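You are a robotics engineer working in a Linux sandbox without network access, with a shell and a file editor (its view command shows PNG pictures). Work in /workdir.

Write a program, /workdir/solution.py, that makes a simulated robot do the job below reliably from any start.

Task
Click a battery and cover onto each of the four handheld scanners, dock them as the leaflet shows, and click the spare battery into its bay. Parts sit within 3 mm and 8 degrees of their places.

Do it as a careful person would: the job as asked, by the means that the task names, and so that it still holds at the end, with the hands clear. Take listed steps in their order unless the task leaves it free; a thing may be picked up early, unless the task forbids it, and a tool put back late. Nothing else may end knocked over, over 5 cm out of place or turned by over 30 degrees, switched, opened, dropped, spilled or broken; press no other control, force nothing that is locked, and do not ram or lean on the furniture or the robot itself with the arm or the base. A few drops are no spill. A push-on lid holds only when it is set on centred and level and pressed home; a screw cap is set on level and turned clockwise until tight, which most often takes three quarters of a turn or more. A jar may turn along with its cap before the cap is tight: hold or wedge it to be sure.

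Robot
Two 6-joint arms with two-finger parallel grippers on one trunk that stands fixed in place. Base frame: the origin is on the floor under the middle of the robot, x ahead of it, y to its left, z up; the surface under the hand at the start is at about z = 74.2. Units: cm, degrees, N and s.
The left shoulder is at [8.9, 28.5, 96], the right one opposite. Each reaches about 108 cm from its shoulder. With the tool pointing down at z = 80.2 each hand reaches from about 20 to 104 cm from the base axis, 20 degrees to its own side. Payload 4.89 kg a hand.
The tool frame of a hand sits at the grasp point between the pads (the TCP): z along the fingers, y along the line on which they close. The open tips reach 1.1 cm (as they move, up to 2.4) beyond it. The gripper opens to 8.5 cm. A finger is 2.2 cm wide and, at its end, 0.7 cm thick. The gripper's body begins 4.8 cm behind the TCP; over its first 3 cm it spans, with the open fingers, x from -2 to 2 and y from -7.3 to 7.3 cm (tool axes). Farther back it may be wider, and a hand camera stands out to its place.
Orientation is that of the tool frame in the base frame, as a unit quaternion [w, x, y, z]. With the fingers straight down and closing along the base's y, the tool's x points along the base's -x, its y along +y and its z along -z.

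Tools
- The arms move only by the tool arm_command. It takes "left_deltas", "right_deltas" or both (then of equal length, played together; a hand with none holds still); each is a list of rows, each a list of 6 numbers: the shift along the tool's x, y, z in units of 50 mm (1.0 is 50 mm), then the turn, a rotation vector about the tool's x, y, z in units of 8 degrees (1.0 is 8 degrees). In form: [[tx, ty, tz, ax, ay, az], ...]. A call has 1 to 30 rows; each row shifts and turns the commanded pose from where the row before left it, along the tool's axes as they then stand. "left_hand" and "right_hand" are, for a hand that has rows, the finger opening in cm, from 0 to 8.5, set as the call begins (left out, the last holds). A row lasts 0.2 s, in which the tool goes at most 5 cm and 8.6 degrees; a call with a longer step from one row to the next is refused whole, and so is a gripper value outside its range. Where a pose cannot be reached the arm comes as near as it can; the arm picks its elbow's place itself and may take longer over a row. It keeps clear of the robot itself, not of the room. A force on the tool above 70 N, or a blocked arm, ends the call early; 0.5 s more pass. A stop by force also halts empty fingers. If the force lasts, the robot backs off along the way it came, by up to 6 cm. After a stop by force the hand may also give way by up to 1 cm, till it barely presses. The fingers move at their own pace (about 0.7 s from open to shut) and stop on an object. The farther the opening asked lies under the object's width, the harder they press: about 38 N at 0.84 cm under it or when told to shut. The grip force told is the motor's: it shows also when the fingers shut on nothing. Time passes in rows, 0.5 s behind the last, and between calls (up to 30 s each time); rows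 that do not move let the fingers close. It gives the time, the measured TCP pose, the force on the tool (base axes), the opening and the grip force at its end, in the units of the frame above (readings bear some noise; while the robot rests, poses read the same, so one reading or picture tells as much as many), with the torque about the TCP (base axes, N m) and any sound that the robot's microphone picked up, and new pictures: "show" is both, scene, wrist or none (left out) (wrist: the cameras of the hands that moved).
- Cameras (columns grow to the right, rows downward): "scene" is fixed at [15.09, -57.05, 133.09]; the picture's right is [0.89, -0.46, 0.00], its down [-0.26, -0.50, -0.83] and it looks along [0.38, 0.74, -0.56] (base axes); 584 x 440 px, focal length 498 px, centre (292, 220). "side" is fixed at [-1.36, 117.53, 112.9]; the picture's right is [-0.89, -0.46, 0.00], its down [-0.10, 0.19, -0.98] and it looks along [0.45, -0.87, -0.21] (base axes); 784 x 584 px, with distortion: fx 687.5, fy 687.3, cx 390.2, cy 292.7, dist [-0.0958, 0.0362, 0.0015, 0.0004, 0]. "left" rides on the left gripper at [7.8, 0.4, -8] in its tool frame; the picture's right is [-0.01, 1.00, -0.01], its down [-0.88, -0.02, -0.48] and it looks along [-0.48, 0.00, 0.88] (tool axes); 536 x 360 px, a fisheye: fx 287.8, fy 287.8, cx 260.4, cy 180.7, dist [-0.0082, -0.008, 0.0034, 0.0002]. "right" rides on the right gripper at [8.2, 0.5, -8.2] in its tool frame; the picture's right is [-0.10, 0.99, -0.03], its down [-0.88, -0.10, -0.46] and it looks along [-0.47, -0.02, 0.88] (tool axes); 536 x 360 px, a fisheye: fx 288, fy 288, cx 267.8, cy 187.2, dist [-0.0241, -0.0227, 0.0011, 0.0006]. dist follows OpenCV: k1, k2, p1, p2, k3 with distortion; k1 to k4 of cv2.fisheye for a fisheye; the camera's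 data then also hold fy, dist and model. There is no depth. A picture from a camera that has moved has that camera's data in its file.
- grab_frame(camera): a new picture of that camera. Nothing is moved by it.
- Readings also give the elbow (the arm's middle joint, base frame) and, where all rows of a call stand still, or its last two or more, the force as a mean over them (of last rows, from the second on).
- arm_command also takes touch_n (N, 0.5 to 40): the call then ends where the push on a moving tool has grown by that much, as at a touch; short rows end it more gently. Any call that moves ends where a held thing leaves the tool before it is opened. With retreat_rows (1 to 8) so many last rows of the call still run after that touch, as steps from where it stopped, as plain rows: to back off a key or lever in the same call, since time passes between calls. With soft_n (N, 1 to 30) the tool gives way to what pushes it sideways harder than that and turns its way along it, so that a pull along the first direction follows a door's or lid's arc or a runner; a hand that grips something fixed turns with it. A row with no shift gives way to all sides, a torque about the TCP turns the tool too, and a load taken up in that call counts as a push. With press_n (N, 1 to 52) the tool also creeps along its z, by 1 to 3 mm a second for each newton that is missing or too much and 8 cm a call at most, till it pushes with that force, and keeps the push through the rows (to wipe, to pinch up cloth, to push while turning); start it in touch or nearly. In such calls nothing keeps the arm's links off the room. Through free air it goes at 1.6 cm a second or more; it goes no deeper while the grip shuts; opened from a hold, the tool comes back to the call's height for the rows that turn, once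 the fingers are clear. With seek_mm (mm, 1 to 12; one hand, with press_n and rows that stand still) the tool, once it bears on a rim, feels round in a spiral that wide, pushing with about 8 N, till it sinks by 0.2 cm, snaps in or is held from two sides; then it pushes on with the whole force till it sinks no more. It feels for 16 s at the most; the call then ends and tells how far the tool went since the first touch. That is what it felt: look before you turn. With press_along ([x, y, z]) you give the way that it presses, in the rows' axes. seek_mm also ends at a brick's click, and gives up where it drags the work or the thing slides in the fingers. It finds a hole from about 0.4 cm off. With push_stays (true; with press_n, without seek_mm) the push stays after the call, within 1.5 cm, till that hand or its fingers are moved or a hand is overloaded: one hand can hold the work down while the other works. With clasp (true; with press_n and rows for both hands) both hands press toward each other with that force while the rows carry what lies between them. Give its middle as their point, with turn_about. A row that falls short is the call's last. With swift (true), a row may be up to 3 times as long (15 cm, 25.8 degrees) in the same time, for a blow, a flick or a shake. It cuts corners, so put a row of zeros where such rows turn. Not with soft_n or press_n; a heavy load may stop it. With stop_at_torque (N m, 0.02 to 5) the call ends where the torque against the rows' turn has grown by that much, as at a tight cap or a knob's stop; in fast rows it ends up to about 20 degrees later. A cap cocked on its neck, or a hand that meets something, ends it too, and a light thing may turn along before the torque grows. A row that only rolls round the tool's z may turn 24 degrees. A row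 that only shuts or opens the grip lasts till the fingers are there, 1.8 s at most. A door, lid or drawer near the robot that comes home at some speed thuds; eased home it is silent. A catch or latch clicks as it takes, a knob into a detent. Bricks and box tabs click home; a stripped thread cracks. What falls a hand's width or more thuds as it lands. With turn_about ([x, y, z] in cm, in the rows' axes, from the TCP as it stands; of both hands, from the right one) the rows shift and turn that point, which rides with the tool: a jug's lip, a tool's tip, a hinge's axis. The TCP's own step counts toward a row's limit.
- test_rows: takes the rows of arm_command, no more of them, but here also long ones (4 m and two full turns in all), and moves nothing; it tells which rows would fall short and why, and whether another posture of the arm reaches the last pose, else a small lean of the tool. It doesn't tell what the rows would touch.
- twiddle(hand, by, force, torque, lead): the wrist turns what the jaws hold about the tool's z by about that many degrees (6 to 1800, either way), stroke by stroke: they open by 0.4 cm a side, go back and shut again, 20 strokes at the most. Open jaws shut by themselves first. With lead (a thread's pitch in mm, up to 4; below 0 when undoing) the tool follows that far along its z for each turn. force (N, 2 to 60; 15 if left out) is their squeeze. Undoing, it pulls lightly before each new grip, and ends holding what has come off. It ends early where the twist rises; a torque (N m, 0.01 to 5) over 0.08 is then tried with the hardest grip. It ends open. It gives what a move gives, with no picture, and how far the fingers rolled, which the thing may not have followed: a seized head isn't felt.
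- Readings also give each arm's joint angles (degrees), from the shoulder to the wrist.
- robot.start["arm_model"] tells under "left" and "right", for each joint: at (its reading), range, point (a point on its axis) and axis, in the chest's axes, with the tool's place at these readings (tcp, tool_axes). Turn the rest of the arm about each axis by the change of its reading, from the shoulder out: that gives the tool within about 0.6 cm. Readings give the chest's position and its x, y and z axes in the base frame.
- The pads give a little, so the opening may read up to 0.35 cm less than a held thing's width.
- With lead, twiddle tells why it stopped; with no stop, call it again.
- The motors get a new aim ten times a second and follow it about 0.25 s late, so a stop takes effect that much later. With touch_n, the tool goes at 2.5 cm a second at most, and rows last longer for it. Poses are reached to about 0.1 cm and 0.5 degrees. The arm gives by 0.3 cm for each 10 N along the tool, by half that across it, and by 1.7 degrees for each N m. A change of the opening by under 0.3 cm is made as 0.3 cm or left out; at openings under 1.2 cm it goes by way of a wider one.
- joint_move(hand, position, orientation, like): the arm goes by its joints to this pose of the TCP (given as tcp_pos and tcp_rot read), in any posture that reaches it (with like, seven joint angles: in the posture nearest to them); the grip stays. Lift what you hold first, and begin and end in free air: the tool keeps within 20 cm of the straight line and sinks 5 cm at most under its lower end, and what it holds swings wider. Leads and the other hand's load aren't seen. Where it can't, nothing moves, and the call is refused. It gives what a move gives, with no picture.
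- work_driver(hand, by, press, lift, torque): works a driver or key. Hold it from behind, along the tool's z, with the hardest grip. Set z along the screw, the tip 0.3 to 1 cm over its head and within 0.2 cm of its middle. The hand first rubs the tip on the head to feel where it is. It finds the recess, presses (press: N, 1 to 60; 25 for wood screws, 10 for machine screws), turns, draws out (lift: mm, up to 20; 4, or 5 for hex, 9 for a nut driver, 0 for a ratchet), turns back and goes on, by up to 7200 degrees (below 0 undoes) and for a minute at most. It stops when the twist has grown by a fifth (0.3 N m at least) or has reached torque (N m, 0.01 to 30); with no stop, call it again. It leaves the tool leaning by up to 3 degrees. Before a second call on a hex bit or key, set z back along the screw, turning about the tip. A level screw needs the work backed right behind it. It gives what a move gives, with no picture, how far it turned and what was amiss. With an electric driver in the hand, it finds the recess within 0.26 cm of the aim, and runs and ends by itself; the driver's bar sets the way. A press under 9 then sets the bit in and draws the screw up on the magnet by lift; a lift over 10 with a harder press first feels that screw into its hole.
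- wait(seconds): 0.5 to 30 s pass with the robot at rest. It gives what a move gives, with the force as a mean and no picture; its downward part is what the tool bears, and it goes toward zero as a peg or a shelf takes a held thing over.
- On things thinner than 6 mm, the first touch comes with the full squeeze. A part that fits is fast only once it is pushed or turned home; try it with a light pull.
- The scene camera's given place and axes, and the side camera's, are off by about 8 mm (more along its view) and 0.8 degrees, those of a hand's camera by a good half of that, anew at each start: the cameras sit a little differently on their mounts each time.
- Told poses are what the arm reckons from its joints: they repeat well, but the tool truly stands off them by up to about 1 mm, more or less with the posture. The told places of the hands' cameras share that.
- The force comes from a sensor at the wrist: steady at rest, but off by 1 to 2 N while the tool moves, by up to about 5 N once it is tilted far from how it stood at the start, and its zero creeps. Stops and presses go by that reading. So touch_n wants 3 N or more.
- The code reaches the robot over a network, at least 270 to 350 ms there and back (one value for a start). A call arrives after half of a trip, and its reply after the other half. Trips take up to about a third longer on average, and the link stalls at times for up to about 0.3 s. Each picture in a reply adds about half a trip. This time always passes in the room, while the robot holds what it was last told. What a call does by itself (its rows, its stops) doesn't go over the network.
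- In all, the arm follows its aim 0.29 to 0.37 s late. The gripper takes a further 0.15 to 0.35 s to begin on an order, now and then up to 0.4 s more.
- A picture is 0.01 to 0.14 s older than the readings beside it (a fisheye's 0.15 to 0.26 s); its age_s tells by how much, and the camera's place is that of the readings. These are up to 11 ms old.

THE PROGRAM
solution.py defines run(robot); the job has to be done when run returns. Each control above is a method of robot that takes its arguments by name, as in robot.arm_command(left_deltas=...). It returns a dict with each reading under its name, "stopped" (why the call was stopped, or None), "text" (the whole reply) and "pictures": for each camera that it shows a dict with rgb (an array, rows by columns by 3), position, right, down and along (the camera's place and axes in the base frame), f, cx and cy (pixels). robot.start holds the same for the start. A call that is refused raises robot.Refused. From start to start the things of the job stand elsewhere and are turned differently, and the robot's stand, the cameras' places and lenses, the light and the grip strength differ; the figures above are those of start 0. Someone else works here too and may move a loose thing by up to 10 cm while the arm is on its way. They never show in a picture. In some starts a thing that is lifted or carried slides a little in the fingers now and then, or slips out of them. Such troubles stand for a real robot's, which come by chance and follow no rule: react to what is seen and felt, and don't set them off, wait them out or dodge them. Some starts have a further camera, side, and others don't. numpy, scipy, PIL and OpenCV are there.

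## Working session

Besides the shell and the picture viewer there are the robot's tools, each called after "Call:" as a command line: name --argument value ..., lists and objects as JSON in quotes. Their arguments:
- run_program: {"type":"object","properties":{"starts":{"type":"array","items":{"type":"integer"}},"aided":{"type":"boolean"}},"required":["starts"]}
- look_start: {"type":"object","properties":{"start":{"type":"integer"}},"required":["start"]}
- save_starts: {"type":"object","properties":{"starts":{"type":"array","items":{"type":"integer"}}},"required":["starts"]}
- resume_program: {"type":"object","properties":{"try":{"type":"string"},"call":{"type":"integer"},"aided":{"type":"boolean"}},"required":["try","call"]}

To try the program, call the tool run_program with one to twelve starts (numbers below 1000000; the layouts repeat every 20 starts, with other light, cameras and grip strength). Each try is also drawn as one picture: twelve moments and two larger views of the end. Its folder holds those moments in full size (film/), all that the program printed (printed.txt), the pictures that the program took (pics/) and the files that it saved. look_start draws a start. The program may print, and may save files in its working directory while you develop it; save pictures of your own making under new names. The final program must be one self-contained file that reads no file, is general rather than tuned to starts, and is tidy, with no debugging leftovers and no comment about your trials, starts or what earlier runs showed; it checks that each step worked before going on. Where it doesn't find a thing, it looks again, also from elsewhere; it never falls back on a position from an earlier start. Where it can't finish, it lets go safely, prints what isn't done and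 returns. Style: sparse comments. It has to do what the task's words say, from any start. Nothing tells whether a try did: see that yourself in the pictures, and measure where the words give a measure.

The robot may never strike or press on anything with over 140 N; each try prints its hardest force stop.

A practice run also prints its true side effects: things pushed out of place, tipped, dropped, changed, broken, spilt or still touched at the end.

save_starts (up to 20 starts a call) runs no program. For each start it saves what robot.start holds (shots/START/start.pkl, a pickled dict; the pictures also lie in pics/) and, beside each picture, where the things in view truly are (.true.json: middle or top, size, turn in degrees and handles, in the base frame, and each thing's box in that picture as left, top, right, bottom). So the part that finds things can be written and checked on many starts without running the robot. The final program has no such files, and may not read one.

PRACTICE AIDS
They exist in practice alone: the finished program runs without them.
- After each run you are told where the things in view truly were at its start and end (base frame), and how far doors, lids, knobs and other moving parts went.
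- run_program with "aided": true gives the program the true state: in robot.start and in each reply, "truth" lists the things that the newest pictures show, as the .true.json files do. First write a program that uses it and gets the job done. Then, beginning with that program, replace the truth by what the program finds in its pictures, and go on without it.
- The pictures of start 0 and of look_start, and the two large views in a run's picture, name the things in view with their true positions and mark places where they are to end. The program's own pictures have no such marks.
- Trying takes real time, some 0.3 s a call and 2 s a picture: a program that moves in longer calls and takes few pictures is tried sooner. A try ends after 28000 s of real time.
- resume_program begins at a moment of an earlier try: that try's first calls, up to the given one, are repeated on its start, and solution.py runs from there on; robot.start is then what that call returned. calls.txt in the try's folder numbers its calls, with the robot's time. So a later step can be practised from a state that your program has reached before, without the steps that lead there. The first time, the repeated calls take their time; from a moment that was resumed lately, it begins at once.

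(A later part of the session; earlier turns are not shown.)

Call:
run_program --starts '[212,213,214,215,216,217,218,219,203,211,220,221]' --aided true

```text
start 212: the program ran to its end; ended at 651 s after 270 calls; force stops 0; side effects: none; picture: runs/020_start212/film.png
truly, at the start (base frame, cm): charging dock middle [76.1, 9.2, 75.9], turned -67.0 degrees; handheld scanner middle [55.2, 36.2, 74.9], turned -62.0 degrees; handheld scanner middle [59.5, 8.4, 74.9], turned -59.0 degrees; handheld scanner middle [61.2, -2.8, 74.9], turned -67.0 degrees; handheld scanner middle [62.6, -14.2, 74.9], turned 111.0 degrees; scanner battery middle [51.1, 14.5, 74.5], turned -114.0 degrees; scanner battery middle [86.7, 19.1, 74.5], turned 135.0 degrees; scanner battery middle [64.3, 30.4, 74.5], turned 28.0 degrees; scanner battery middle [58.4, 17.8, 74.5], turned -130.0 degrees; scanner battery middle [80.5, -20.0, 74.5], turned 70.0 degrees; battery cover middle [61.2, -26.7, 74.7], turned 153.0 degrees; battery cover middle [71.9, -24.0, 74.7], turned 59.0 degrees; battery cover middle [75.8, 34.8, 74.7], turned 58.0 degrees; battery cover middle [88.9, -17.2, 74.7], turned -73.0 degrees; small parcel middle [74.6, -36.8, 77.8], turned -82.0 degrees; orange lead middle [61.2, 45.9, 74.5]
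truly, at the end (base frame, cm): charging dock middle [76.1, 9.2, 75.9], turned -67.0 degrees; handheld scanner middle [84.4, -1.6, 82.6], turned 113.0 degrees; handheld scanner middle [81.1, 6.6, 82.6], turned 113.0 degrees; handheld scanner middle [74.3, 22.7, 82.6], turned 113.0 degrees; handheld scanner middle [77.6, 14.7, 82.6], turned 113.0 degrees; scanner battery middle [82.3, 7.1, 83.2], turned -67.0 degrees; scanner battery middle [75.6, 23.2, 83.2], turned 113.0 degrees; scanner battery middle [85.7, -1.1, 83.2], turned 113.0 degrees; scanner battery middle [73.4, 8.1, 75.9], turned -68.0 degrees; scanner battery middle [78.9, 15.2, 83.2], turned -67.0 degrees; battery cover middle [79.1, 15.3, 83.2], turned -67.0 degrees; battery cover middle [75.7, 23.3, 83.2], turned -67.0 degrees; battery cover middle [85.9, -1.0, 83.2], turned 113.0 degrees; battery cover middle [82.5, 7.2, 83.2], turned 113.0 degrees; orange plug middle [41.3, 55.2, 74.4], turned 13.0 degrees; orange plug middle [44.8, 56.0, 74.4], turned 13.0 degrees
done
tilts [([84.4, -1.6, 82.6], 90), ([81.1, 6.6, 82.6], 90), ([74.3, 22.7, 82.6], 90), ([77.6, 14.7, 82.6], 90)]
cpu 23 calls 270 pics 57 clock 650.6

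start 213: the program ran to its end; ended at 1042 s after 402 calls; force stops 0; side effects: none; picture: runs/020_start213/film.png
truly, at the start (base frame, cm): charging dock middle [66.5, 18.6, 75.4], turned -83.0 degrees; handheld scanner middle [45.7, 31.7, 74.4], turned -72.0 degrees; handheld scanner middle [49.6, 25.2, 74.4], turned -72.0 degrees; handheld scanner middle [49.3, 11.7, 74.4], turned -66.0 degrees; handheld scanner middle [52.1, 2.2, 74.4], turned -89.0 degrees; scanner battery middle [48.8, 53.6, 73.9], turned -170.0 degrees; scanner battery middle [62.9, 42.8, 73.9], turned 130.0 degrees; scanner battery middle [74.1, 53.9, 73.9], turned -92.0 degrees; scanner battery middle [49.4, 41.2, 73.9], turned -65.0 degrees; scanner battery middle [79.6, 13.2, 73.9], turned 32.0 degrees; battery cover middle [51.7, -11.7, 74.1], turned 27.0 degrees; battery cover middle [58.9, -6.8, 74.1], turned -134.0 degrees; battery cover middle [76.5, 31.5, 74.1], turned 165.0 degrees; battery cover middle [79.9, -8.0, 74.1], turned 14.0 degrees; orange lead middle [54.4, 58.3, 73.6]; orange lead middle [50.2, 64.2, 73.6]
truly, at the end (base frame, cm): charging dock middle [66.5, 18.6, 75.4], turned -83.0 degrees; handheld scanner middle [69.4, 23.3, 82.1], turned 97.0 degrees; handheld scanner middle [71.6, 6.0, 82.1], turned 97.0 degrees; handheld scanner middle [70.5, 14.6, 82.1], turned 97.0 degrees; handheld scanner middle [68.3, 32.0, 82.1], turned 97.0 degrees; scanner battery middle [70.8, 23.5, 82.7], turned -83.0 degrees; scanner battery middle [71.9, 14.8, 82.7], turned 97.0 degrees; scanner battery middle [63.6, 18.2, 75.3], turned -82.0 degrees; scanner battery middle [73.0, 6.1, 82.7], turned 97.0 degrees; scanner battery middle [69.7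, 32.2, 82.7], turned 97.0 degrees; battery cover middle [69.9, 32.2, 82.7], turned 97.0 degrees; battery cover middle [72.1, 14.8, 82.7], turned -83.0 degrees; battery cover middle [71.0, 23.5, 82.7], turned 97.0 degrees; battery cover middle [73.2, 6.2, 82.7], turned 97.0 degrees; orange plug middle [40.3, 56.6, 73.9], turned -73.0 degrees; orange plug middle [37.6, 58.0, 73.9], turned -76.0 degrees
not all four covers are in sight
done
tilts [([69.4, 23.3, 82.1], 90), ([71.6, 6.0, 82.1], 90), ([70.5, 14.6, 82.1], 90), ([68.3, 32.0, 82.1], 90)]
cpu 50 calls 402 pics 110 clock 1042.2

start 214: the program ran to its end; ended at 730 s after 306 calls; force stops 0; side effects: none; picture: runs/020_start214/film.png
truly, at the start (base frame, cm): charging dock middle [65.6, -11.5, 75.6], turned -89.0 degrees; handheld scanner middle [43.3, 11.1, 74.6], turned -11.0 degrees; handheld scanner middle [47.5, -5.0, 74.6], turned -97.0 degrees; handheld scanner middle [46.1, -13.0, 74.6], turned -100.0 degrees; handheld scanner middle [43.7, -26.7, 74.6], turned -103.0 degrees; scanner battery middle [39.8, -36.8, 74.1], turned 64.0 degrees; scanner battery middle [60.8, 13.7, 74.1], turned 34.0 degrees; scanner battery middle [56.4, 25.1, 74.1], turned -145.0 degrees; scanner battery middle [64.4, 23.9, 74.1], turned -64.0 degrees; scanner battery middle [75.1, 17.6, 74.1], turned -39.0 degrees; battery cover middle [45.7, 23.7, 74.3], turned 66.0 degrees; battery cover middle [56.3, -34.6, 74.3], turned -11.0 degrees; battery cover middle [75.7, -43.5, 74.3], turned 35.0 degrees; battery cover middle [62.6, -41.5, 74.3], turned 180.0 degrees; small parcel middle [55.7, -55.4, 76.9], turned -103.0 degrees; orange plug middle [49.3, 31.1, 74.1], turned -98.0 degrees
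truly, at the end (base frame, cm): charging dock middle [65.7, -11.5, 75.6], turned -89.0 degrees; handheld scanner middle [69.6, -24.6, 82.3], turned 91.0 degrees; handheld scanner middle [69.2, 1.8, 82.3], turned 91.0 degrees; handheld scanner middle [69.3, -7.1, 82.3], turned 91.0 degrees; handheld scanner middle [69.4, -15.8, 82.3], turned 91.0 degrees; scanner battery middle [70.8, -15.8, 82.9], turned 91.0 degrees; scanner battery middle [70.7, -7.1, 82.9], turned 91.0 degrees; scanner battery middle [70.9, -24.6, 82.9], turned -89.0 degrees; scanner battery middle [70.6, 1.8, 82.9], turned -89.0 degrees; scanner battery middle [62.8, -11.5, 75.6], turned 91.0 degrees; battery cover middle [71.1, -24.6, 82.9], turned 91.0 degrees; battery cover middle [71.0, -15.8, 82.9], turned -89.0 degrees; battery cover middle [70.8, 1.8, 82.9], turned 91.0 degrees; battery cover middle [70.9, -7.1, 82.9], turned -89.0 degrees; small parcel middle [40.5, -58.0, 78.1], turned -103.0 degrees; small parcel middle [42.3, -50.2, 77.5], turned -105.0 degrees
done
tilts [([69.6, -24.6, 82.3], 92), ([69.2, 1.8, 82.3], 91), ([69.3, -7.1, 82.3], 91), ([69.4, -15.8, 82.3], 91)]
cpu 23 calls 306 pics 60 clock 730.0

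start 215: the program ran to its end; ended at 742 s after 298 calls; force stops 0; side effects: none; picture: runs/020_start215/film.png
truly, at the start (base frame, cm): charging dock middle [71.1, 18.7, 76.2], turned -86.0 degrees; handheld scanner middle [51.4, 26.8, 75.2], turned -81.0 degrees; handheld scanner middle [52.5, 17.8, 75.2], turned -74.0 degrees; handheld scanner middle [52.8, 10.3, 75.2], turned -73.0 degrees; handheld scanner middle [55.5, 2.3, 75.2], turned -76.0 degrees; scanner battery middle [61.2, -12.9, 74.7], turned -1.0 degrees; scanner battery middle [54.6, 45.8, 74.7], turned 82.0 degrees; scanner battery middle [83.1, 15.9, 74.7], turned 154.0 degrees; scanner battery middle [52.8, -11.0, 74.7], turned 11.0 degrees; scanner battery middle [71.7, -5.2, 74.7], turned 84.0 degrees; battery cover middle [87.6, 41.6, 74.9], turned 135.0 degrees; battery cover middle [50.8, 36.9, 74.9], turned 28.0 degrees; battery cover middle [64.9, 42.1, 74.9], turned -127.0 degrees; battery cover middle [85.5, -11.4, 74.9], turned 85.0 degrees; orange lead middle [58.6, 57.5, 74.4]; orange lead middle [57.2, 60.0, 74.4]
truly, at the end (base frame, cm): charging dock middle [71.1, 18.7, 76.2], turned -86.0 degrees; handheld scanner middle [75.1, 14.6, 82.9], turned 94.0 degrees; handheld scanner middle [75.5, 5.8, 82.9], turned 94.0 degrees; handheld scanner middle [74.5, 23.3, 82.9], turned 94.0 degrees; handheld scanner middle [74.0, 32.1, 82.9], turned 94.0 degrees; scanner battery middle [75.4, 32.2, 83.4], turned -86.0 degrees; scanner battery middle [76.5, 14.7, 83.4], turned 94.0 degrees; scanner battery middle [68.2, 18.5, 76.1], turned -87.0 degrees; scanner battery middle [75.9, 23.3, 83.4], turned -86.0 degrees; scanner battery middle [76.9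, 5.9, 83.5], turned 94.0 degrees; battery cover middle [76.1, 23.4, 83.4], turned 94.0 degrees; battery cover middle [76.7, 14.7, 83.4], turned 94.0 degrees; battery cover middle [77.1, 5.9, 83.5], turned -86.0 degrees; battery cover middle [75.6, 32.2, 83.4], turned 94.0 degrees; orange plug middle [44.5, 55.6, 74.7], turned -75.0 degrees; orange plug middle [42.9, 61.2, 74.7], turned -100.0 degrees
done
tilts [([75.1, 14.6, 82.9], 92), ([75.5, 5.8, 82.9], 90), ([74.5, 23.3, 82.9], 91), ([74.0, 32.1, 82.9], 92)]
cpu 23 calls 298 pics 57 clock 742.2

start 216: the program ran to its end; ended at 788 s after 313 calls; force stops 0; side effects: none; picture: runs/020_start216/film.png
truly, at the start (base frame, cm): charging dock middle [67.4, 15.6, 75.8], turned -81.0 degrees; handheld scanner middle [46.3, 29.6, 74.8], turned -101.0 degrees; handheld scanner middle [44.6, 15.4, 74.8], turned -82.0 degrees; handheld scanner middle [50.7, 7.3, 74.8], turned -86.0 degrees; handheld scanner middle [49.9, -5.1, 74.8], turned -83.0 degrees; scanner battery middle [37.6, 37.8, 74.4], turned 93.0 degrees; scanner battery middle [38.5, 44.7, 74.4], turned 79.0 degrees; scanner battery middle [93.4, -0.8, 74.4], turned -108.0 degrees; scanner battery middle [65.9, 38.6, 74.4], turned 116.0 degrees; scanner battery middle [50.5, -18.8, 74.4], turned 68.0 degrees; battery cover middle [61.4, 51.0, 74.6], turned -95.0 degrees; battery cover middle [57.6, -13.6, 74.6], turned 10.0 degrees; battery cover middle [66.5, -11.8, 74.6], turned 46.0 degrees; battery cover middle [48.1, 40.7, 74.6], turned 10.0 degrees; small parcel middle [71.7, -27.9, 77.1], turned -78.0 degrees; small parcel middle [73.6, -37.1, 77.9], turned 101.0 degrees
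truly, at the end (base frame, cm): charging dock middle [67.4, 15.6, 75.8], turned -81.0 degrees; handheld scanner middle [65.6, 6.4, 77.9], turned 86.0 degrees; handheld scanner middle [71.6, 11.9, 82.5], turned 99.0 degrees; handheld scanner middle [70.2, 20.4, 82.5], turned 99.0 degrees; handheld scanner middle [68.8, 29.1, 82.5], turned 99.0 degrees; scanner battery middle [66.4, 6.4, 76.7], turned 86.0 degrees; scanner battery middle [38.5, 44.7, 74.4], turned 79.0 degrees; scanner battery middle [71.7, 20.7, 83.1], turned -81.0 degrees; scanner battery middle [73.0, 12.1, 83.1], turned 99.0 degrees; scanner battery middle [70.1, 29.4, 83.1], turned 99.0 degrees; battery cover middle [73.2, 12.1, 83.1], turned -81.0 degrees; battery cover middle [70.3, 29.4, 83.1], turned -81.0 degrees; battery cover middle [71.7, 20.7, 83.1], turned 99.0 degrees; battery cover middle [66.4, 6.4, 76.5], turned 86.0 degrees; orange plug middle [37.7, 49.0, 74.3], turned -58.0 degrees; orange plug middle [36.4, 60.6, 74.3], turned -103.0 degrees
the scanner slipped out of the left hand
the scanner slipped out of the left hand
the scanner slipped out of the right hand
a scanner is nowhere to be seen
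a scanner is nowhere to be seen
a scanner is nowhere to be seen
not done
tilts [([65.6, 6.4, 77.9], 171), ([71.6, 11.9, 82.5], 90), ([70.2, 20.4, 82.5], 90), ([68.8, 29.1, 82.5], 90)]
cpu 26 calls 313 pics 75 clock 787.8

start 217: the program ran to its end; ended at 723 s after 291 calls; force stops 0; side effects: none; picture: runs/020_start217/film.png
truly, at the start (base frame, cm): charging dock middle [77.1, 6.9, 75.9], turned -85.0 degrees; handheld scanner middle [57.9, 24.1, 74.9], turned 120.0 degrees; handheld scanner middle [58.4, 14.5, 74.9], turned -75.0 degrees; handheld scanner middle [58.0, 5.4, 74.9], turned -80.0 degrees; handheld scanner middle [60.8, -2.8, 74.9], turned -84.0 degrees; scanner battery middle [50.6, 36.2, 74.4], turned 70.0 degrees; scanner battery middle [80.7, -19.9, 74.4], turned -112.0 degrees; scanner battery middle [75.7, 38.2, 74.4], turned 131.0 degrees; scanner battery middle [82.5, 45.5, 74.4], turned 11.0 degrees; scanner battery middle [85.6, 36.9, 74.4], turned 134.0 degrees; battery cover middle [65.3, -16.3, 74.6], turned -37.0 degrees; battery cover middle [61.6, 37.0, 74.6], turned -30.0 degrees; battery cover middle [87.5, 10.1, 74.6], turned -169.0 degrees; battery cover middle [99.4, -17.8, 74.6], turned -141.0 degrees; small parcel middle [71.9, -29.7, 77.7], turned -96.0 degrees; small parcel middle [71.3, -37.7, 78.3], turned -95.0 degrees
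truly, at the end (base frame, cm): charging dock middle [77.2, 6.9, 75.9], turned -85.0 degrees; handheld scanner middle [82.3, -5.9, 82.6], turned 95.0 degrees; handheld scanner middle [63.8, -9.5, 76.2], turned -29.0 degrees; handheld scanner middle [56.5, 6.7, 74.9], turned -75.0 degrees; handheld scanner middle [80.3, 11.6, 82.6], turned 95.0 degrees; scanner battery middle [83.7, -5.8, 83.1], turned 95.0 degrees; scanner battery middle [81.7, 11.7, 83.2], turned 95.0 degrees; scanner battery middle [63.5, -10.0, 74.8], turned 151.0 degrees; scanner battery middle [57.1, 6.8, 76.2], turned -74.0 degrees; scanner battery middle [85.6, 36.9, 74.4], turned 134.0 degrees; battery cover middle [57.1, 6.8, 76.4], turned -75.0 degrees; battery cover middle [83.9, -5.7, 83.0], turned -85.0 degrees; battery cover middle [63.5, -10.0, 74.6], turned 151.0 degrees; battery cover middle [81.9, 11.7, 83.2], turned -85.0 degrees; orange plug middle [47.4, 62.0, 74.4], turned 6.0 degrees; orange plug middle [53.1, 52.8, 74.4], turned -57.0 degrees
the battery slipped out of the left hand
the battery slipped out of the right hand
the right hand missed the cover
the cover does not go into its bay
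the scanner slipped out of the right hand
a scanner is nowhere to be seen
not done
tilts [([82.3, -5.9, 82.6], 95), ([63.8, -9.5, 76.2], 180), ([56.5, 6.7, 74.9], 0), ([80.3, 11.6, 82.6], 90)]
cpu 25 calls 291 pics 62 clock 723.2

start 218: the program ran to its end; ended at 1338 s after 428 calls; force stops 0; side effects: none; picture: runs/020_start218/film.png
truly, at the start (base frame, cm): charging dock middle [77.7, 12.9, 77.0], turned -74.0 degrees; handheld scanner middle [56.4, 29.8, 76.0], turned -91.0 degrees; handheld scanner middle [58.4, 17.5, 76.0], turned -68.0 degrees; handheld scanner middle [58.7, 9.0, 76.0], turned -78.0 degrees; handheld scanner middle [59.9, -0.2, 76.0], turned -88.0 degrees; scanner battery middle [52.2, 45.3, 75.5], turned 151.0 degrees; scanner battery middle [63.9, -13.9, 75.5], turned -176.0 degrees; scanner battery middle [63.1, 47.9, 75.5], turned 113.0 degrees; scanner battery middle [63.0, 40.5, 75.5], turned -47.0 degrees; scanner battery middle [72.5, -14.2, 75.5], turned -61.0 degrees; battery cover middle [55.2, -14.7, 75.7], turned 95.0 degrees; battery cover middle [79.9, 47.4, 75.7], turned 151.0 degrees; battery cover middle [75.4, 39.2, 75.7], turned -145.0 degrees; battery cover middle [94.3, -19.5, 75.7], turned -88.0 degrees; orange lead middle [64.1, 52.9, 75.2]; orange lead middle [63.9, 53.5, 75.4]
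truly, at the end (base frame, cm): charging dock middle [77.7, 12.9, 77.0], turned -74.0 degrees; handheld scanner middle [56.4, 29.8, 76.0], turned -91.0 degrees; handheld scanner middle [58.4, 17.5, 76.0], turned -68.0 degrees; handheld scanner middle [58.7, 9.0, 76.0], turned -78.0 degrees; handheld scanner middle [59.9, -0.2, 76.0], turned -88.0 degrees; scanner battery middle [52.2, 45.3, 75.5], turned 151.0 degrees; scanner battery middle [63.9, -13.9, 75.5], turned -176.0 degrees; scanner battery middle [63.1, 47.9, 75.5], turned 113.0 degrees; scanner battery middle [63.0, 40.5, 75.5], turned -47.0 degrees; scanner battery middle [72.5, -14.2, 75.5], turned -61.0 degrees; battery cover middle [55.2, -14.7, 75.7], turned 95.0 degrees; battery cover middle [79.9, 47.4, 75.7], turned 151.0 degrees; battery cover middle [75.4, 39.2, 75.7], turned -145.0 degrees; battery cover middle [94.3, -19.5, 75.7], turned -88.0 degrees; orange plug middle [49.8, 54.1, 75.5], turned -111.0 degrees; orange plug middle [49.7, 50.9, 75.5], turned -82.0 degrees
not all four covers are in sight
not all four covers are in sight
not all four covers are in sight
not all four covers are in sight
not all four covers are in sight
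not all four covers are in sight
not done
tilts [([56.4, 29.8, 76.0], 0), ([58.4, 17.5, 76.0], 0), ([58.7, 9.0, 76.0], 0), ([59.9, -0.2, 76.0], 0)]
cpu 110 calls 428 pics 176 clock 1337.6

start 219: the program ran to its end; ended at 658 s after 269 calls; force stops 0; side effects: hs cover3 is still touched; picture: runs/020_start219/film.png
truly, at the start (base frame, cm): charging dock middle [64.8, 23.2, 76.1], turned -73.0 degrees; handheld scanner middle [43.9, 32.7, 75.1], turned -104.0 degrees; handheld scanner middle [45.5, 24.0, 75.1], turned -107.0 degrees; handheld scanner middle [49.2, 11.0, 75.1], turned -58.0 degrees; handheld scanner middle [52.8, 2.1, 75.1], turned -62.0 degrees; scanner battery middle [54.2, 45.2, 74.6], turned 106.0 degrees; scanner battery middle [37.3, 43.8, 74.6], turned 134.0 degrees; scanner battery middle [88.5, -3.6, 74.6], turned -145.0 degrees; scanner battery middle [50.2, -9.8, 74.6], turned -76.0 degrees; scanner battery middle [72.4, 37.4, 74.6], turned -49.0 degrees; battery cover middle [69.9, 50.1, 74.8], turned 50.0 degrees; battery cover middle [59.5, -8.5, 74.8], turned 26.0 degrees; battery cover middle [72.8, 1.6, 74.8], turned 85.0 degrees; battery cover middle [50.0, 52.1, 74.8], turned -94.0 degrees; small parcel middle [60.7, -23.8, 78.0], turned -73.0 degrees; orange plug middle [40.3, 56.8, 74.6], turned -45.0 degrees
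truly, at the end (base frame, cm): charging dock middle [64.8, 23.2, 76.1], turned -73.0 degrees; handheld scanner middle [44.0, 32.8, 75.1], turned -105.0 degrees; handheld scanner middle [45.5, 24.0, 75.1], turned -107.0 degrees; handheld scanner middle [49.3, 10.9, 75.1], turned -58.0 degrees; handheld scanner middle [52.7, 2.1, 75.1], turned -61.0 degrees; scanner battery middle [46.1, 23.8, 76.5], turned 72.0 degrees; scanner battery middle [44.6, 32.6, 76.5], turned -104.0 degrees; scanner battery middle [88.5, -3.6, 74.6], turned -145.0 degrees; scanner battery middle [53.2, 2.4, 76.5], turned -61.0 degrees; scanner battery middle [49.8, 11.2, 76.5], turned 122.0 degrees; battery cover middle [46.1, 23.8, 76.6], turned -107.0 degrees; battery cover middle [53.2, 2.4, 76.6], turned 119.0 degrees; battery cover middle [41.6, 55.1, 107.3], turned 1.0 degrees; battery cover middle [44.6, 32.6, 76.6], turned 75.0 degrees; orange plug middle [40.3, 56.8, 74.6], turned -45.0 degrees; orange plug middle [36.1, 52.8, 74.6], turned -59.0 degrees
not all four covers are in sight
the cover slipped out of the left hand
the cover slipped out of the left hand
the cover does not go into its bay
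the cover does not go into its bay
the cover does not go into its bay
not done
tilts [([44.0, 32.8, 75.1], 0), ([45.5, 24.0, 75.1], 0), ([49.3, 10.9, 75.1], 0), ([52.7, 2.1, 75.1], 0)]
cpu 34 calls 269 pics 77 clock 657.9

start 203: the program ran to its end; ended at 735 s after 303 calls; force stops 0; side effects: none; picture: runs/020_start203/film.png
truly, at the start (base frame, cm): charging dock middle [75.6, 14.0, 75.6], turned -78.0 degrees; handheld scanner middle [52.4, 27.7, 74.6], turned -86.0 degrees; handheld scanner middle [57.9, 15.1, 74.6], turned -80.0 degrees; handheld scanner middle [57.1, 5.7, 74.6], turned -76.0 degrees; handheld scanner middle [62.5, -2.8, 74.6], turned -76.0 degrees; scanner battery middle [58.2, 41.3, 74.2], turned 26.0 degrees; scanner battery middle [68.9, 40.5, 74.2], turned 77.0 degrees; scanner battery middle [56.3, -13.1, 74.2], turned -170.0 degrees; scanner battery middle [45.9, 40.6, 74.2], turned -173.0 degrees; scanner battery middle [84.8, 26.7, 74.2], turned -168.0 degrees; battery cover middle [71.0, -10.5, 74.3], turned -43.0 degrees; battery cover middle [68.9, 49.0, 74.3], turned -132.0 degrees; battery cover middle [95.8, -16.5, 74.3], turned -161.0 degrees; battery cover middle [88.5, -7.8, 74.3], turned 3.0 degrees; small parcel middle [68.1, -31.7, 77.5], turned -79.0 degrees; small parcel middle [69.8, -39.6, 78.1], turned -78.0 degrees
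truly, at the end (base frame, cm): charging dock middle [75.6, 14.0, 75.6], turned -78.0 degrees; handheld scanner middle [81.8, 1.8, 82.3], turned 102.0 degrees; handheld scanner middle [80.0, 10.3, 82.3], turned 102.0 degrees; handheld scanner middle [78.3, 19.0, 82.3], turned 102.0 degrees; handheld scanner middle [76.5, 27.6, 82.3], turned 102.0 degrees; scanner battery middle [81.3, 10.6, 82.9], turned 102.0 degrees; scanner battery middle [72.7, 13.4, 75.6], turned 102.0 degrees; scanner battery middle [77.9, 27.9, 82.9], turned -78.0 degrees; scanner battery middle [83.1, 2.1, 82.9], turned -78.0 degrees; scanner battery middle [79.6, 19.3, 82.9], turned -78.0 degrees; battery cover middle [78.1, 27.9, 82.9], turned -78.0 degrees; battery cover middle [83.3, 2.1, 82.9], turned -78.0 degrees; battery cover middle [79.8, 19.3, 82.9], turned -78.0 degrees; battery cover middle [81.5, 10.7, 82.9], turned 102.0 degrees; orange plug middle [45.4, 57.9, 74.1], turned -110.0 degrees; orange plug middle [48.6, 52.0, 74.1], turned -42.0 degrees
done
tilts [([81.8, 1.8, 82.3], 90), ([80.0, 10.3, 82.3], 90), ([78.3, 19.0, 82.3], 91), ([76.5, 27.6, 82.3], 92)]
cpu 22 calls 303 pics 59 clock 735.2

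start 211: the program ran to its end; ended at 717 s after 298 calls; force stops 0; side effects: none; picture: runs/020_start211/film.png
truly, at the start (base frame, cm): charging dock middle [69.1, 14.1, 76.9], turned -86.0 degrees; handheld scanner middle [47.4, 24.1, 75.9], turned -97.0 degrees; handheld scanner middle [49.1, 14.4, 75.9], turned -99.0 degrees; handheld scanner middle [50.1, 2.1, 75.9], turned -94.0 degrees; handheld scanner middle [51.8, -7.8, 75.9], turned -71.0 degrees; scanner battery middle [45.2, 35.3, 75.5], turned 0.0 degrees; scanner battery middle [55.5, 33.6, 75.5], turned 107.0 degrees; scanner battery middle [55.3, -15.3, 75.5], turned -156.0 degrees; scanner battery middle [79.7, -19.0, 75.5], turned -93.0 degrees; scanner battery middle [77.7, 36.9, 75.5], turned -7.0 degrees; battery cover middle [47.2, -18.3, 75.7], turned -1.0 degrees; battery cover middle [71.0, 39.1, 75.7], turned -6.0 degrees; battery cover middle [64.2, -16.6, 75.7], turned 5.0 degrees; battery cover middle [53.5, 45.6, 75.7], turned 132.0 degrees; small parcel middle [58.2, -30.6, 78.8], turned -92.0 degrees; orange plug middle [47.7, 50.0, 75.4], turned -37.0 degrees
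truly, at the end (base frame, cm): charging dock middle [69.1, 14.1, 76.9], turned -86.0 degrees; handheld scanner middle [73.5, 1.2, 83.7], turned 94.0 degrees; handheld scanner middle [72.4, 18.8, 83.7], turned 94.0 degrees; handheld scanner middle [73.0, 9.9, 83.7], turned 94.0 degrees; handheld scanner middle [71.8, 27.4, 83.7], turned 94.0 degrees; scanner battery middle [74.8, 1.3, 84.3], turned 94.0 degrees; scanner battery middle [73.7, 18.8, 84.3], turned -86.0 degrees; scanner battery middle [73.1, 27.5, 84.3], turned 94.0 degrees; scanner battery middle [74.3, 10.0, 84.3], turned -86.0 degrees; scanner battery middle [66.2, 13.9, 76.9], turned 94.0 degrees; battery cover middle [73.3, 27.5, 84.3], turned -86.0 degrees; battery cover middle [73.9, 18.9, 84.3], turned 94.0 degrees; battery cover middle [74.5, 10.0, 84.3], turned 94.0 degrees; battery cover middle [75.0, 1.3, 84.3], turned -86.0 degrees; small parcel middle [58.0, -54.8, 79.2], turned 91.0 degrees; orange plug middle [42.4, 60.8, 75.4], turned -95.0 degrees
the left hand missed the cover
a cover is no longer in its place
done
tilts [([73.5, 1.2, 83.7], 90), ([72.4, 18.8, 83.7], 90), ([73.0, 9.9, 83.7], 90), ([71.8, 27.4, 83.7], 90)]
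cpu 24 calls 298 pics 63 clock 716.5

start 220: the program ran to its end; ended at 744 s after 306 calls; force stops 0; side effects: none; picture: runs/020_start220/film.png
truly, at the start (base frame, cm): charging dock middle [65.8, 8.7, 76.3], turned -88.0 degrees; handheld scanner middle [38.2, 33.9, 75.3], turned -3.0 degrees; handheld scanner middle [43.9, 12.9, 75.3], turned -58.0 degrees; handheld scanner middle [45.5, 1.6, 75.3], turned -84.0 degrees; handheld scanner middle [48.2, -11.1, 75.3], turned -79.0 degrees; scanner battery middle [67.8, 39.5, 74.8], turned 29.0 degrees; scanner battery middle [47.3, 38.6, 74.8], turned -11.0 degrees; scanner battery middle [55.3, -22.2, 74.8], turned 20.0 degrees; scanner battery middle [77.1, 3.8, 74.8], turned -161.0 degrees; scanner battery middle [45.3, 29.4, 74.8], turned 83.0 degrees; battery cover middle [46.1, -22.3, 75.0], turned -4.0 degrees; battery cover middle [58.3, 32.5, 75.0], turned 158.0 degrees; battery cover middle [64.5, -18.2, 75.0], turned 28.0 degrees; battery cover middle [58.7, 44.7, 75.0], turned 63.0 degrees; orange plug middle [63.7, 50.4, 74.8], turned -111.0 degrees; orange plug middle [61.0, 58.2, 74.8], turned -86.0 degrees
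truly, at the end (base frame, cm): charging dock middle [65.8, 8.7, 76.3], turned -88.0 degrees; handheld scanner middle [69.1, 22.1, 83.0], turned 92.0 degrees; handheld scanner middle [69.7, 4.4, 83.0], turned 92.0 degrees; handheld scanner middle [70.0, -4.3, 83.0], turned 92.0 degrees; handheld scanner middle [69.4, 13.3, 83.0], turned 92.0 degrees; scanner battery middle [62.9, 8.6, 76.2], turned 92.0 degrees; scanner battery middle [71.1, 4.5, 83.5], turned -88.0 degrees; scanner battery middle [70.8, 13.3, 83.5], turned -88.0 degrees; scanner battery middle [71.4, -4.3, 83.5], turned -88.0 degrees; scanner battery middle [70.4, 22.2, 83.5], turned 92.0 degrees; battery cover middle [71.0, 13.3, 83.5], turned -88.0 degrees; battery cover middle [71.6, -4.3, 83.5], turned 92.0 degrees; battery cover middle [70.6, 22.2, 83.5], turned 92.0 degrees; battery cover middle [71.3, 4.5, 83.5], turned 92.0 degrees; orange lead middle [47.2, 54.5, 74.5]; orange plug middle [34.6, 59.6, 74.8], turned 12.0 degrees
done
tilts [([69.1, 22.1, 83.0], 92), ([69.7, 4.4, 83.0], 92), ([70.0, -4.3, 83.0], 92), ([69.4, 13.3, 83.0], 92)]
cpu 27 calls 306 pics 65 clock 743.4

start 221: the program ran to its end; ended at 651 s after 268 calls; force stops 0; side effects: none; picture: runs/020_start221/film.png
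truly, at the start (base frame, cm): charging dock middle [77.1, -7.5, 76.2], turned -102.0 degrees; handheld scanner middle [87.7, -12.6, 75.2], turned -20.0 degrees; handheld scanner middle [58.4, -1.1, 75.2], turned -105.0 degrees; handheld scanner middle [57.2, -12.3, 75.2], turned -103.0 degrees; handheld scanner middle [56.9, -21.2, 75.2], turned -105.0 degrees; scanner battery middle [66.9, 10.7, 74.7], turned -164.0 degrees; scanner battery middle [58.3, 8.7, 74.7], turned 119.0 degrees; scanner battery middle [79.2, 16.8, 74.7], turned -60.0 degrees; scanner battery middle [100.8, 19.7, 74.7], turned 129.0 degrees; scanner battery middle [80.3, -34.6, 74.7], turned -109.0 degrees; battery cover middle [48.0, -34.7, 74.9], turned 9.0 degrees; battery cover middle [58.1, -32.2, 74.9], turned -27.0 degrees; battery cover middle [69.7, -34.8, 74.9], turned 118.0 degrees; battery cover middle [61.6, 19.7, 74.9], turned -133.0 degrees; small parcel middle [55.2, -48.2, 78.1], turned -97.0 degrees; small parcel middle [54.4, -56.3, 78.7], turned -96.0 degrees
truly, at the end (base frame, cm): charging dock middle [77.1, -7.5, 76.2], turned -102.0 degrees; handheld scanner middle [83.5, 4.6, 82.9], turned 78.0 degrees; handheld scanner middle [78.2, -21.2, 82.9], turned 78.0 degrees; handheld scanner middle [80.1, -12.6, 82.9], turned 78.0 degrees; handheld scanner middle [82.0, -4.0, 82.9], turned 78.0 degrees; scanner battery middle [81.5, -12.9, 83.4], turned -102.0 degrees; scanner battery middle [79.6, -21.5, 83.4], turned 78.0 degrees; scanner battery middle [83.4, -4.3, 83.4], turned -102.0 degrees; scanner battery middle [100.8, 19.7, 74.7], turned 129.0 degrees; scanner battery middle [84.9, 4.3, 83.5], turned -102.0 degrees; battery cover middle [81.7, -12.9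, 83.4], turned 78.0 degrees; battery cover middle [83.5, -4.3, 83.4], turned -102.0 degrees; battery cover middle [85.0, 4.3, 83.5], turned 78.0 degrees; battery cover middle [79.8, -21.6, 83.4], turned -102.0 degrees; small parcel middle [54.4, -56.3, 78.7], turned -96.0 degrees; small parcel middle [55.2, -48.2, 78.1], turned -97.0 degrees
out of the left arm's reach
no hand can take a scanner where it lies
no hand can take a scanner where it lies
no hand can take a scanner where it lies
no hand can take a scanner where it lies
no hand can take a scanner where it lies
not done
tilts [([83.5, 4.6, 82.9], 91), ([78.2, -21.2, 82.9], 95), ([80.1, -12.6, 82.9], 95), ([82.0, -4.0, 82.9], 95)]
cpu 23 calls 268 pics 54 clock 651.2
```

```bash
cd /workdir/runs; for s in 216 217 219; do echo == $s; grep -n -B3 -A6 "slipped\|missed\|does not go" 020_start$s/log.txt | grep -v nudge | cut -c1-200 | head -90; done
```

```text
== 216
80-[388s #156] pick left COVERED(46.3,29.6,-101) grip(w5.6,p1.8,lean0,c0.0)
81-    v37 confirm COVERED(46.3,29.6,-101) True sup 0.89 shown 0.95 err [-0.04 -0.03 -0.06] yaw -0.2 tilt 0
82-      #162 touch_n=None z=81.95 F=[0.0, 0.1, -0.4] op=0.7 heard=None stopped in row 5 (left hand): the held thing left the tool; the commanded pose is now the measured one
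83:the scanner slipped out of the left hand
84-[401s #162] hunt COVERED(46.3,29.6,-101)
85-[401s #162] inspect . 32 0
86-    v38 search COVERED [(0.75, 46.3, 29.4, -102), (0.49, 46.3, 29.4, 78)]
87-    v38 FIND COVERED(46.3,29.4,-102) True err [-0.05  0.04 -0.06] yaw -0.3 tilt 0
88-[403s #164] pick right COVERED(50.2,-5.0,-83) grip(w5.6,p1.8,lean0,c0.0)
89-    v39 confirm COVERED(50.3,-5.0,-83) True sup 0.96 shown 0.95 err [ 0.05 -0.01 -0.06] yaw -0.1 tilt 0
--
118-[584s #238] pick left COVERED(46.3,29.4,-102) grip(w5.6,p1.8,lean0,c0.5)
119-    v51 confirm COVERED(46.3,29.5,-102) True sup 0.86 shown 0.96 err [-0.02  0.05 -0.06] yaw -0.3 tilt 0
120-      #245 touch_n=None z=81.99 F=[-0.2, -0.1, 0.1] op=4.32 heard=None stopped in row 5 (left hand): the held thing left the tool; the commanded pose is now the measured one
121:the scanner slipped out of the left hand
122-[603s #245] hunt COVERED(46.3,29.5,-103)
123-[603s #245] inspect . 32 0
124-    v52 search COVERED [(0.76, 46.2, 28.9, -107), (0.49, 46.2, 28.9, 72)]
125-    v52 FIND COVERED(46.2,28.9,-107) True err [-0.02  0.04 -0.06] yaw 0.6 tilt 0
126-[605s #247] pick left COVERED(46.2,28.9,-107) grip(w5.6,p1.8,lean0,c0.7)
127-    v53 confirm COVERED(46.2,28.9,-108) True sup 0.86 shown 0.94 err [ 0.01  0.01 -0.06] yaw 0.4 tilt 0
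--
129-    v54 grip COVERED shift [-0.03  0.14  0.03] turn [ 1.01  0.   -0.24] sup 0.90/0.90 shown 0.39 
130-[639s #261] dock right 3
131-      #263 touch_n=None z=93.1 F=[-0.4, -0.4, -0.8] op=0.0 heard=None stopped in row 25 (right hand): the held thing left the tool; the commanded pose is now the measured one
132:the scanner slipped out of the right hand
133-[650s #263] hunt COVERED(72.0,2.9,99)
134-[650s #263] inspect . 32 0
135-    v55 search COVERED []
136-    v55 FIND COVERED(72.0,2.9,99) False err [ 1.48 -8.84  4.41] yaw -0.0 tilt 90
137-[659s #266] inspect . 38 80
138-    v56 search COVERED []
== 217
16-    v17 confirm BATTERY(75.7,38.1,131) True sup 1.00 shown 1.00 err [-0.04 -0.1  -0.06] yaw -0.1 tilt 0
17-[153s #54] insert left [SCANNER(58.4,14.4,-75)]
18-      #55 touch_n=None z=82.26 F=[-0.1, -0.3, 0.0] op=0.0 heard=None stopped in row 12 (left hand): the held thing left the tool; the commanded pose is now the measured one
19:the battery slipped out of the left hand
20-[156s #55] hunt BATTERY(68.0,27.4,-157)
21-[156s #55] inspect . 32 0
22-    v18 search BATTERY [(0.89, 69.8, 29.6, 8)]
23-    v18 FIND BATTERY(69.8,29.6,8) True err [-0.    0.02 -0.06] yaw 0.1 tilt 0
24-[159s #57] pick left BATTERY(69.8,29.6,8) grip(w3.6,p1.8,lean0,c0.0)
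25-    v19 confirm BATTERY(69.8,29.6,8) True sup 1.00 shown 1.00 err [ 0.03 -0.03 -0.06] yaw 0.1 tilt 0
--
46-    v25 confirm BATTERY(80.7,-20.0,68) True sup 1.00 shown 1.00 err [-0.01 -0.11 -0.06] yaw -0.0 tilt 0
47-[256s #98] insert right [SCANNER(60.8,-2.8,-84)]
48-      #99 touch_n=None z=81.91 F=[0.7, 0.4, 0.4] op=0.0 heard=None stopped in row 6 (right hand): the held thing left the tool; the commanded pose is now the measured one
49:the battery slipped out of the right hand
50-[258s #99] hunt BATTERY(76.5,-16.3,112)
51-[258s #99] inspect . 32 0
52-    v26 search BATTERY [(0.92, 78.6, -17.9, 113)]
53-    v26 FIND BATTERY(78.6,-17.9,113) True err [ 0.06 -0.05 -0.06] yaw -0.3 tilt 0
54-[262s #101] pick right BATTERY(78.6,-17.9,113) grip(w3.6,p1.8,lean12,c1.4)
55-    v27 confirm BATTERY(78.6,-17.9,113) True sup 0.99 shown 1.00 err [ 0.06 -0.   -0.06] yaw -0.2 tilt 0
--
74-    v32 confirm COVERED(58.1,24.0,120) True sup 0.96 shown 0.95 err [ 0.08  0.04 -0.11] yaw 0.1 tilt 0
75-[331s #135] pick right COVER(65.2,-16.3,143) grip(w4.74,p1.8,lean0,c0.0)
76-    v33 confirm COVER(65.2,-16.4,143) True sup 1.00 shown 1.00 err [-0.07 -0.07 -0.08] yaw -0.3 tilt 0
77:the right hand missed the cover
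78-[357s #143] pick right COVER(65.2,-16.4,143) grip(w4.74,p1.8,lean0,c0.0)
79-    v34 confirm COVER(65.2,-16.4,143) False sup 0.03 shown 0.98 err [ 5.53 -5.67 -0.08] yaw 0.7 tilt 0
80-    v34 search COVER [(0.73, 59.7, -10.6, 142)]
81-    v34 FIND COVER(59.7,-10.6,142) True err [ 0.    0.06 -0.08] yaw -0.3 tilt 0
82-[364s #145] pick right COVER(59.7,-10.6,142) grip(w4.74,p1.8,lean0,c0.0)
83-    v35 confirm COVER(59.7,-10.7,142) True sup 0.97 shown 1.00 err [ 0.04 -0.   -0.08] yaw -0.2 tilt 0
--
85-    v36 grip COVER shift [0.02 0.04 0.06] turn [-0.24 -0.   -0.29] sup 0.85/0.85 shown 0.98 err [ 0.06  0.06 -0.07] yaw -0.3 tilt 0
86-    v36 confirm LOADED(60.8,-2.7,-84) True sup 1.00 shown 0.20 err [-0.1  -0.03 -0.11] yaw -0.1 tilt 0
87-      #155 touch_n=6 z=78.8 F=[0.7, 1.0, 1.3] op=4.73 heard=None 
88:the cover does not go into its bay
89-[386s #156] hunt LOADED(60.8,-2.7,-84)
90-[386s #156] inspect . 32 0
91-    v37 search LOADED [(0.78, 60.8, -2.7, -84), (0.41, 60.3, -2.8, 96)]
92-    v37 FIND LOADED(60.8,-2.7,-84) True err [-0.08 -0.03 -0.11] yaw -0.2 tilt 0
93-[388s #158] insert right [LOADED(58.0,5.4,-80) LOADED(58.4,14.4,-75) LOADED(60.8,-2.7,-84)]
94-    v38 grip COVER shift [-0.   -0.03 -0.69] turn [-1.18 -0.    0.13] sup 0.71/0.64 shown 0.30 err [ 0.01  0.04 -0.1 ] yaw -0.0 tilt 1
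--
147-    v55 grip COVERED shift [ 0.03  0.01 -0.08] turn [ 0.02  0.   -0.01] sup 0.86/0.86 shown 0.84 
148-[664s #271] dock right 2
149-      #273 touch_n=None z=94.31 F=[1.4, 2.2, 0.8] op=0.0 heard=None stopped in row 11 (right hand): the held thing left the tool; the commanded pose is now the measured one
150:the scanner slipped out of the right hand
151-[673s #273] hunt COVERED(72.3,3.6,135)
152-[673s #273] inspect . 32 0
153-    v56 search COVERED []
154-    v56 FIND COVERED(72.3,3.6,135) False err [-7.16 -7.29  5.78] yaw 39.9 tilt 90
155-[682s #276] inspect . 38 80
156-    v57 search COVERED []
== 219
97-    v66 confirm COVER(72.8,1.6,85) True sup 1.00 shown 1.00 err [ 0.03  0.01 -0.08] yaw 0.0 tilt 0
98-[571s #226] insert left [LOADED(49.1,11.0,-58)]
99-      #227 touch_n=None z=82.26 F=[0.2, 0.3, -0.9] op=0.64 heard=None stopped in row 6 (left hand): the held thing left the tool; the commanded pose is now the measured one
100:the cover slipped out of the left hand
101-[573s #227] hunt COVER(66.2,4.4,44)
102-[573s #227] inspect . 32 0
103-    v67 search COVER [(0.38, 70.7, 0.8, 82)]
104-    v67 FIND COVER(66.2,4.4,44) False err [-4.5   3.69  5.79] yaw -38.2 tilt 0
105-[575s #229] inspect . 38 80
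106-    v68 search COVER [(0.93, 70.7, 0.8, 82), (0.84, 70.7, 0.8, 82), (0.83, 70.7, 0.8, 82)]
--
109-    v69 confirm COVER(70.7,0.8,82) True sup 1.00 shown 1.00 err [ 0.    0.06 -0.08] yaw 0.1 tilt 0
110-[594s #237] insert left [LOADED(49.1,11.0,-58)]
111-      #238 touch_n=None z=82.26 F=[-0.1, 0.1, -1.0] op=0.84 heard=None stopped in row 8 (left hand): the held thing left the tool; the commanded pose is now the measured one
112:the cover slipped out of the left hand
113-[597s #238] hunt COVER(62.6,4.9,27)
114-[597s #238] inspect . 32 0
115-    v70 search COVER [(0.47, 64.4, 2.5, 52)]
116-    v70 FIND COVER(64.4,2.5,52) True err [ 0.   -0.14 -0.78] yaw -0.2 tilt 18
117-[600s #240] pick left COVER(64.4,2.5,52) grip(w6.74,p0.9,lean12,c3.6)
118-    v71 confirm COVER(64.4,2.5,52) False sup 0.56 shown 1.00 err [ 0.   -0.14 -0.78] yaw -0.2 tilt 18
--
125-    v73 grip COVER shift [-0.   -0.   -0.01] turn [-0.    0.11 -0.02] sup 0.92/0.92 shown 1.00 err [0.05 0.04 0.02] yaw -0.4 tilt 1
126-    v73 confirm LOADED(49.2,11.0,-58) True sup 1.00 shown 0.26 err [ 0.01  0.07 -0.11] yaw -0.4 tilt 0
127-      #252 touch_n=6 z=77.79 F=[-0.8, 0.5, 0.5] op=6.73 heard=None 
128:the cover does not go into its bay
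129-[628s #253] hunt LOADED(49.2,11.0,-58)
130-[628s #253] inspect . 32 0
131-    v74 search LOADED [(0.82, 49.2, 10.9, -58)]
132-    v74 FIND LOADED(49.2,10.9,-58) True err [-0.03  0.03 -0.11] yaw -0.4 tilt 0
133-[630s #255] insert left [LOADED(49.2,10.9,-58)]
134-    v75 grip COVER shift [ 0.01  0.   -0.02] turn [-0.   -0.45 -0.01] sup 0.91/0.91 shown 1.00 err [-0.    0.02  0.02] yaw -0.1 tilt 1
135-    v75 confirm LOADED(49.2,11.0,-58) True sup 0.98 shown 0.28 err [ 0.02  0.05 -0.11] yaw -0.4 tilt 0
136-      #259 touch_n=6 z=77.81 F=[-1.0, 0.3, -0.5] op=6.73 heard=None 
137:the cover does not go into its bay
138-[640s #260] hunt LOADED(49.2,11.0,-58)
139-[640s #260] inspect . 32 0
140-    v76 search LOADED [(0.82, 49.2, 11.0, -58)]
141-    v76 FIND LOADED(49.2,11.0,-58) True err [-0.03  0.05 -0.11] yaw -0.3 tilt 0
142-[643s #262] insert left [LOADED(49.2,11.0,-58)]
143-    v77 grip COVER shift [-0.  0. -0.] turn [0.   0.38 0.09] sup 0.89/0.89 shown 1.00 err [ 0.08  0.08 -0.08] yaw -0.0 tilt 0
144-    v77 confirm LOADED(49.3,11.0,-58) True sup 0.98 shown 0.28 err [ 0.08  0.06 -0.11] yaw -0.3 tilt 0
145-      #266 touch_n=6 z=77.82 F=[-0.5, 0.1, 0.9] op=6.73 heard=None 
146:the cover does not go into its bay
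147-not done
148-tilts [([44.0, 32.8, 75.1], 0), ([45.5, 24.0, 75.1], 0), ([49.3, 10.9, 75.1], 0), ([52.7, 2.1, 75.1], 0)]
149-cpu 34 calls 269 pics 77 clock 657.9
```

```bash
cd /workdir/runs; grep -H "docked" 020_*/log.txt | cut -c10-100; tail -32 020_start221/log.txt | cut -c1-180
```

```text
203/log.txt:  docked [-0.   -0.16  0.19] [ 2.44  0.   -0.05] 0.8245614035087719
203/log.txt:  docked [ 0.01 -0.11  0.49] [ 5.82  0.   -0.11] 0.8045112781954887
203/log.txt:  docked [-0.02 -0.19  0.22] [ 2.55  0.   -0.15] 0.806060606060606
203/log.txt:  docked [-0.07 -0.19 -0.06] [ 0.26  0.   -0.02] 0.8461538461538461
203/log.txt:  docked [-0.01 -0.17  0.12] [ 1.59  0.   -0.23] 0.8358974358974359
211/log.txt:  docked [ 0.08 -0.39  0.02] [ 0.47 -0.   -0.14] 0.8256410256410256
211/log.txt:  docked [ 0.05 -0.4   0.05] [ 0.58 -0.   -0.14] 0.8564102564102564
211/log.txt:  docked [-0.02 -0.21 -0.12] [ 0.24 -0.   -0.11] 0.8564102564102564
211/log.txt:  docked [-0.05 -0.39  0.08] [ 0.34 -0.   -0.09] 0.8487179487179487
212/log.txt:  docked [ 0.09 -0.38  0.02] [ 0.35 -0.   -0.03] 0.8461538461538461
212/log.txt:  docked [ 0.08 -0.27 -0.02] [ 0.4  -0.   -0.12] 0.8461538461538461
212/log.txt:  docked [ 0.07 -0.35  0.03] [ 0.36 -0.   -0.03] 0.8461538461538461
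212/log.txt:  docked [-0.02 -0.28 -0.03] [ 0.27 -0.   -0.09] 0.8461538461538461
213/log.txt:  docked [-0.03 -0.19 -0.02] [ 0.48 -0.   -0.14] 0.8461538461538461
213/log.txt:  docked [-0.03 -0.23 -0.04] [ 0.26 -0.   -0.26] 0.8461538461538461
213/log.txt:  docked [ 0.   -0.22 -0.02] [ 0.45 -0.   -0.14] 0.8461538461538461
213/log.txt:  docked [ 0.08 -0.21 -0.01] [ 0.51  0.   -0.15] 0.8461538461538461
214/log.txt:  docked [ 0.02 -0.23  0.12] [ 1.43  0.   -0.19] 0.8461538461538461
214/log.txt:  docked [ 0.04 -0.2   0.18] [ 2.06  0.   -0.14] 0.8341968911917098
214/log.txt:  docked [ 0.03 -0.1   0.48] [ 5.82  0.01 -0.18] 0.7744360902255639
214/log.txt:  docked [ 0.05 -0.22  0.12] [ 1.7   0.   -0.16] 0.8461538461538461
214/log.txt:  docked [-0.04 -0.24  0.15] [ 1.63  0.   -0.12] 0.8461538461538461
215/log.txt:  docked [ 0.04 -0.23  0.16] [ 1.88 -0.    0.02] 0.8461538461538461
215/log.txt:  docked [-0.05 -0.16  0.15] [ 2.14 -0.   -0.  ] 0.8461538461538461
215/log.txt:  docked [-0.08 -0.18  0.14] [ 1.69  0.   -0.02] 0.8461538461538461
215/log.txt:  docked [-0.01 -0.26 -0.05] [0.23 0.   0.03] 0.8461538461538461
216/log.txt:  docked [-0.04 -0.22 -0.04] [ 0.38 -0.   -0.12] 0.8564102564102564
216/log.txt:  docked [ 0.01 -0.23 -0.03] [ 0.17  0.   -0.01] 0.8461538461538461
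216/log.txt:  docked [-0.08 -0.25 -0.03] [ 0.22 -0.   -0.06] 0.8461538461538461
217/log.txt:  docked [ 0.03 -0.31  0.22] [ 2.1   0.   -0.05] 0.8265895953757225
217/log.txt:  docked [ 0.01 -0.2   0.17] [ 1.98  0.   -0.14] 0.8461538461538461
220/log.txt:  docked [-0.01 -0.19  0.15] [ 1.84  0.   -0.02] 0.8564102564102564
220/log.txt:  docked [-0.05 -0.17  0.51] [ 5.82  0.   -0.01] 0.8666666666666667
220/log.txt:  docked [ 0.06 -0.2   0.17] [ 1.97 -0.   -0.01] 0.8461538461538461
220/log.txt:  docked [ 0.03 -0.22  0.2 ] [ 2.2   0.   -0.01] 0.8265895953757225
220/log.txt:  docked [ 0.   -0.18  0.12] [ 1.75  0.   -0.03] 0.8461538461538461
221/log.txt:  docked [ 0.05 -0.2   0.14] [ 1.88  0.   -0.03] 0.8974358974358975
221/log.txt:  docked [ 0.01 -0.16  0.16] [ 1.85  0.   -0.16] 0.8461538461538461
221/log.txt:  docked [ 0.08 -0.19  0.16] [ 1.92  0.   -0.07] 0.8461538461538461
221/log.txt:  docked [ 0.06 -0.17  0.52] [ 5.86  0.   -0.07] 0.8676470588235294
[538s #223] pass_on right 1
    v48 grip COVERED shift [-0.04  0.01  0.13] turn [1.18 0.   0.06] sup 0.76/0.76 shown 0.40 
[561s #231] dock left 1
    v49 grip COVERED shift [ 0.   -0.13 -0.03] turn [-0.42  0.    0.13] sup 0.91/0.91 shown 0.85 
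    v49 confirm DOCK(77.1,-7.4,-102) True sup 0.97 shown 0.75 err [ 0.04  0.13 -0.05] yaw -0.5 tilt 0
      #238 touch_n=8 z=89.12 F=[0.1, 0.5, -0.4] op=5.6 heard=None 
    v50 confirm DOCK(77.1,-7.4,-103) True sup 0.95 shown 0.74 err [ 0.04  0.11 -0.05] yaw -0.5 tilt 0
  docked [ 0.08 -0.19  0.16] [ 1.92  0.   -0.07] 0.8461538461538461
[581s #241] pick right COVERED(57.1,-12.4,-103) grip(w5.6,p1.8,lean0,c0.0)
    v51 confirm COVERED(57.3,-12.3,-103) True sup 0.94 shown 0.95 err [ 0.06  0.02 -0.05] yaw 0.2 tilt 0
[601s #248] pass_on right 2
    v52 grip COVERED shift [-0.06  0.01  0.1 ] turn [ 1.52 -0.    0.31] sup 0.77/0.77 shown 0.40 
[622s #256] dock left 2
    v53 grip COVERED shift [-0.03 -0.14 -0.14] turn [-0.3  -0.   -0.32] sup 0.91/0.91 shown 0.85 
    v53 confirm DOCK(77.2,-7.4,-103) True sup 0.96 shown 0.68 err [ 0.07  0.12 -0.05] yaw -0.5 tilt 0
      #263 touch_n=8 z=89.12 F=[-0.1, -0.2, -0.6] op=5.6 heard=None 
    v54 confirm DOCK(77.2,-7.4,-103) True sup 0.97 shown 0.68 err [ 0.07  0.13 -0.05] yaw -0.5 tilt 0
  docked [ 0.06 -0.17  0.52] [ 5.86  0.   -0.07] 0.8676470588235294
out of the left arm's reach
[643s #266] relocate COVERED(79.1,-12.3,77)
no hand can take a scanner where it lies
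[643s #266] relocate COVERED(79.1,-12.3,77)
no hand can take a scanner where it lies
[643s #266] relocate COVERED(79.1,-12.3,77)
no hand can take a scanner where it lies
[643s #266] relocate COVERED(79.1,-12.3,77)
no hand can take a scanner where it lies
[643s #266] relocate COVERED(79.1,-12.3,77)
no hand can take a scanner where it lies
not done
tilts [([83.5, 4.6, 82.9], 91), ([78.2, -21.2, 82.9], 95), ([80.1, -12.6, 82.9], 95), ([82.0, -4.0, 82.9], 95)]
cpu 23 calls 268 pics 54 clock 651.2
```

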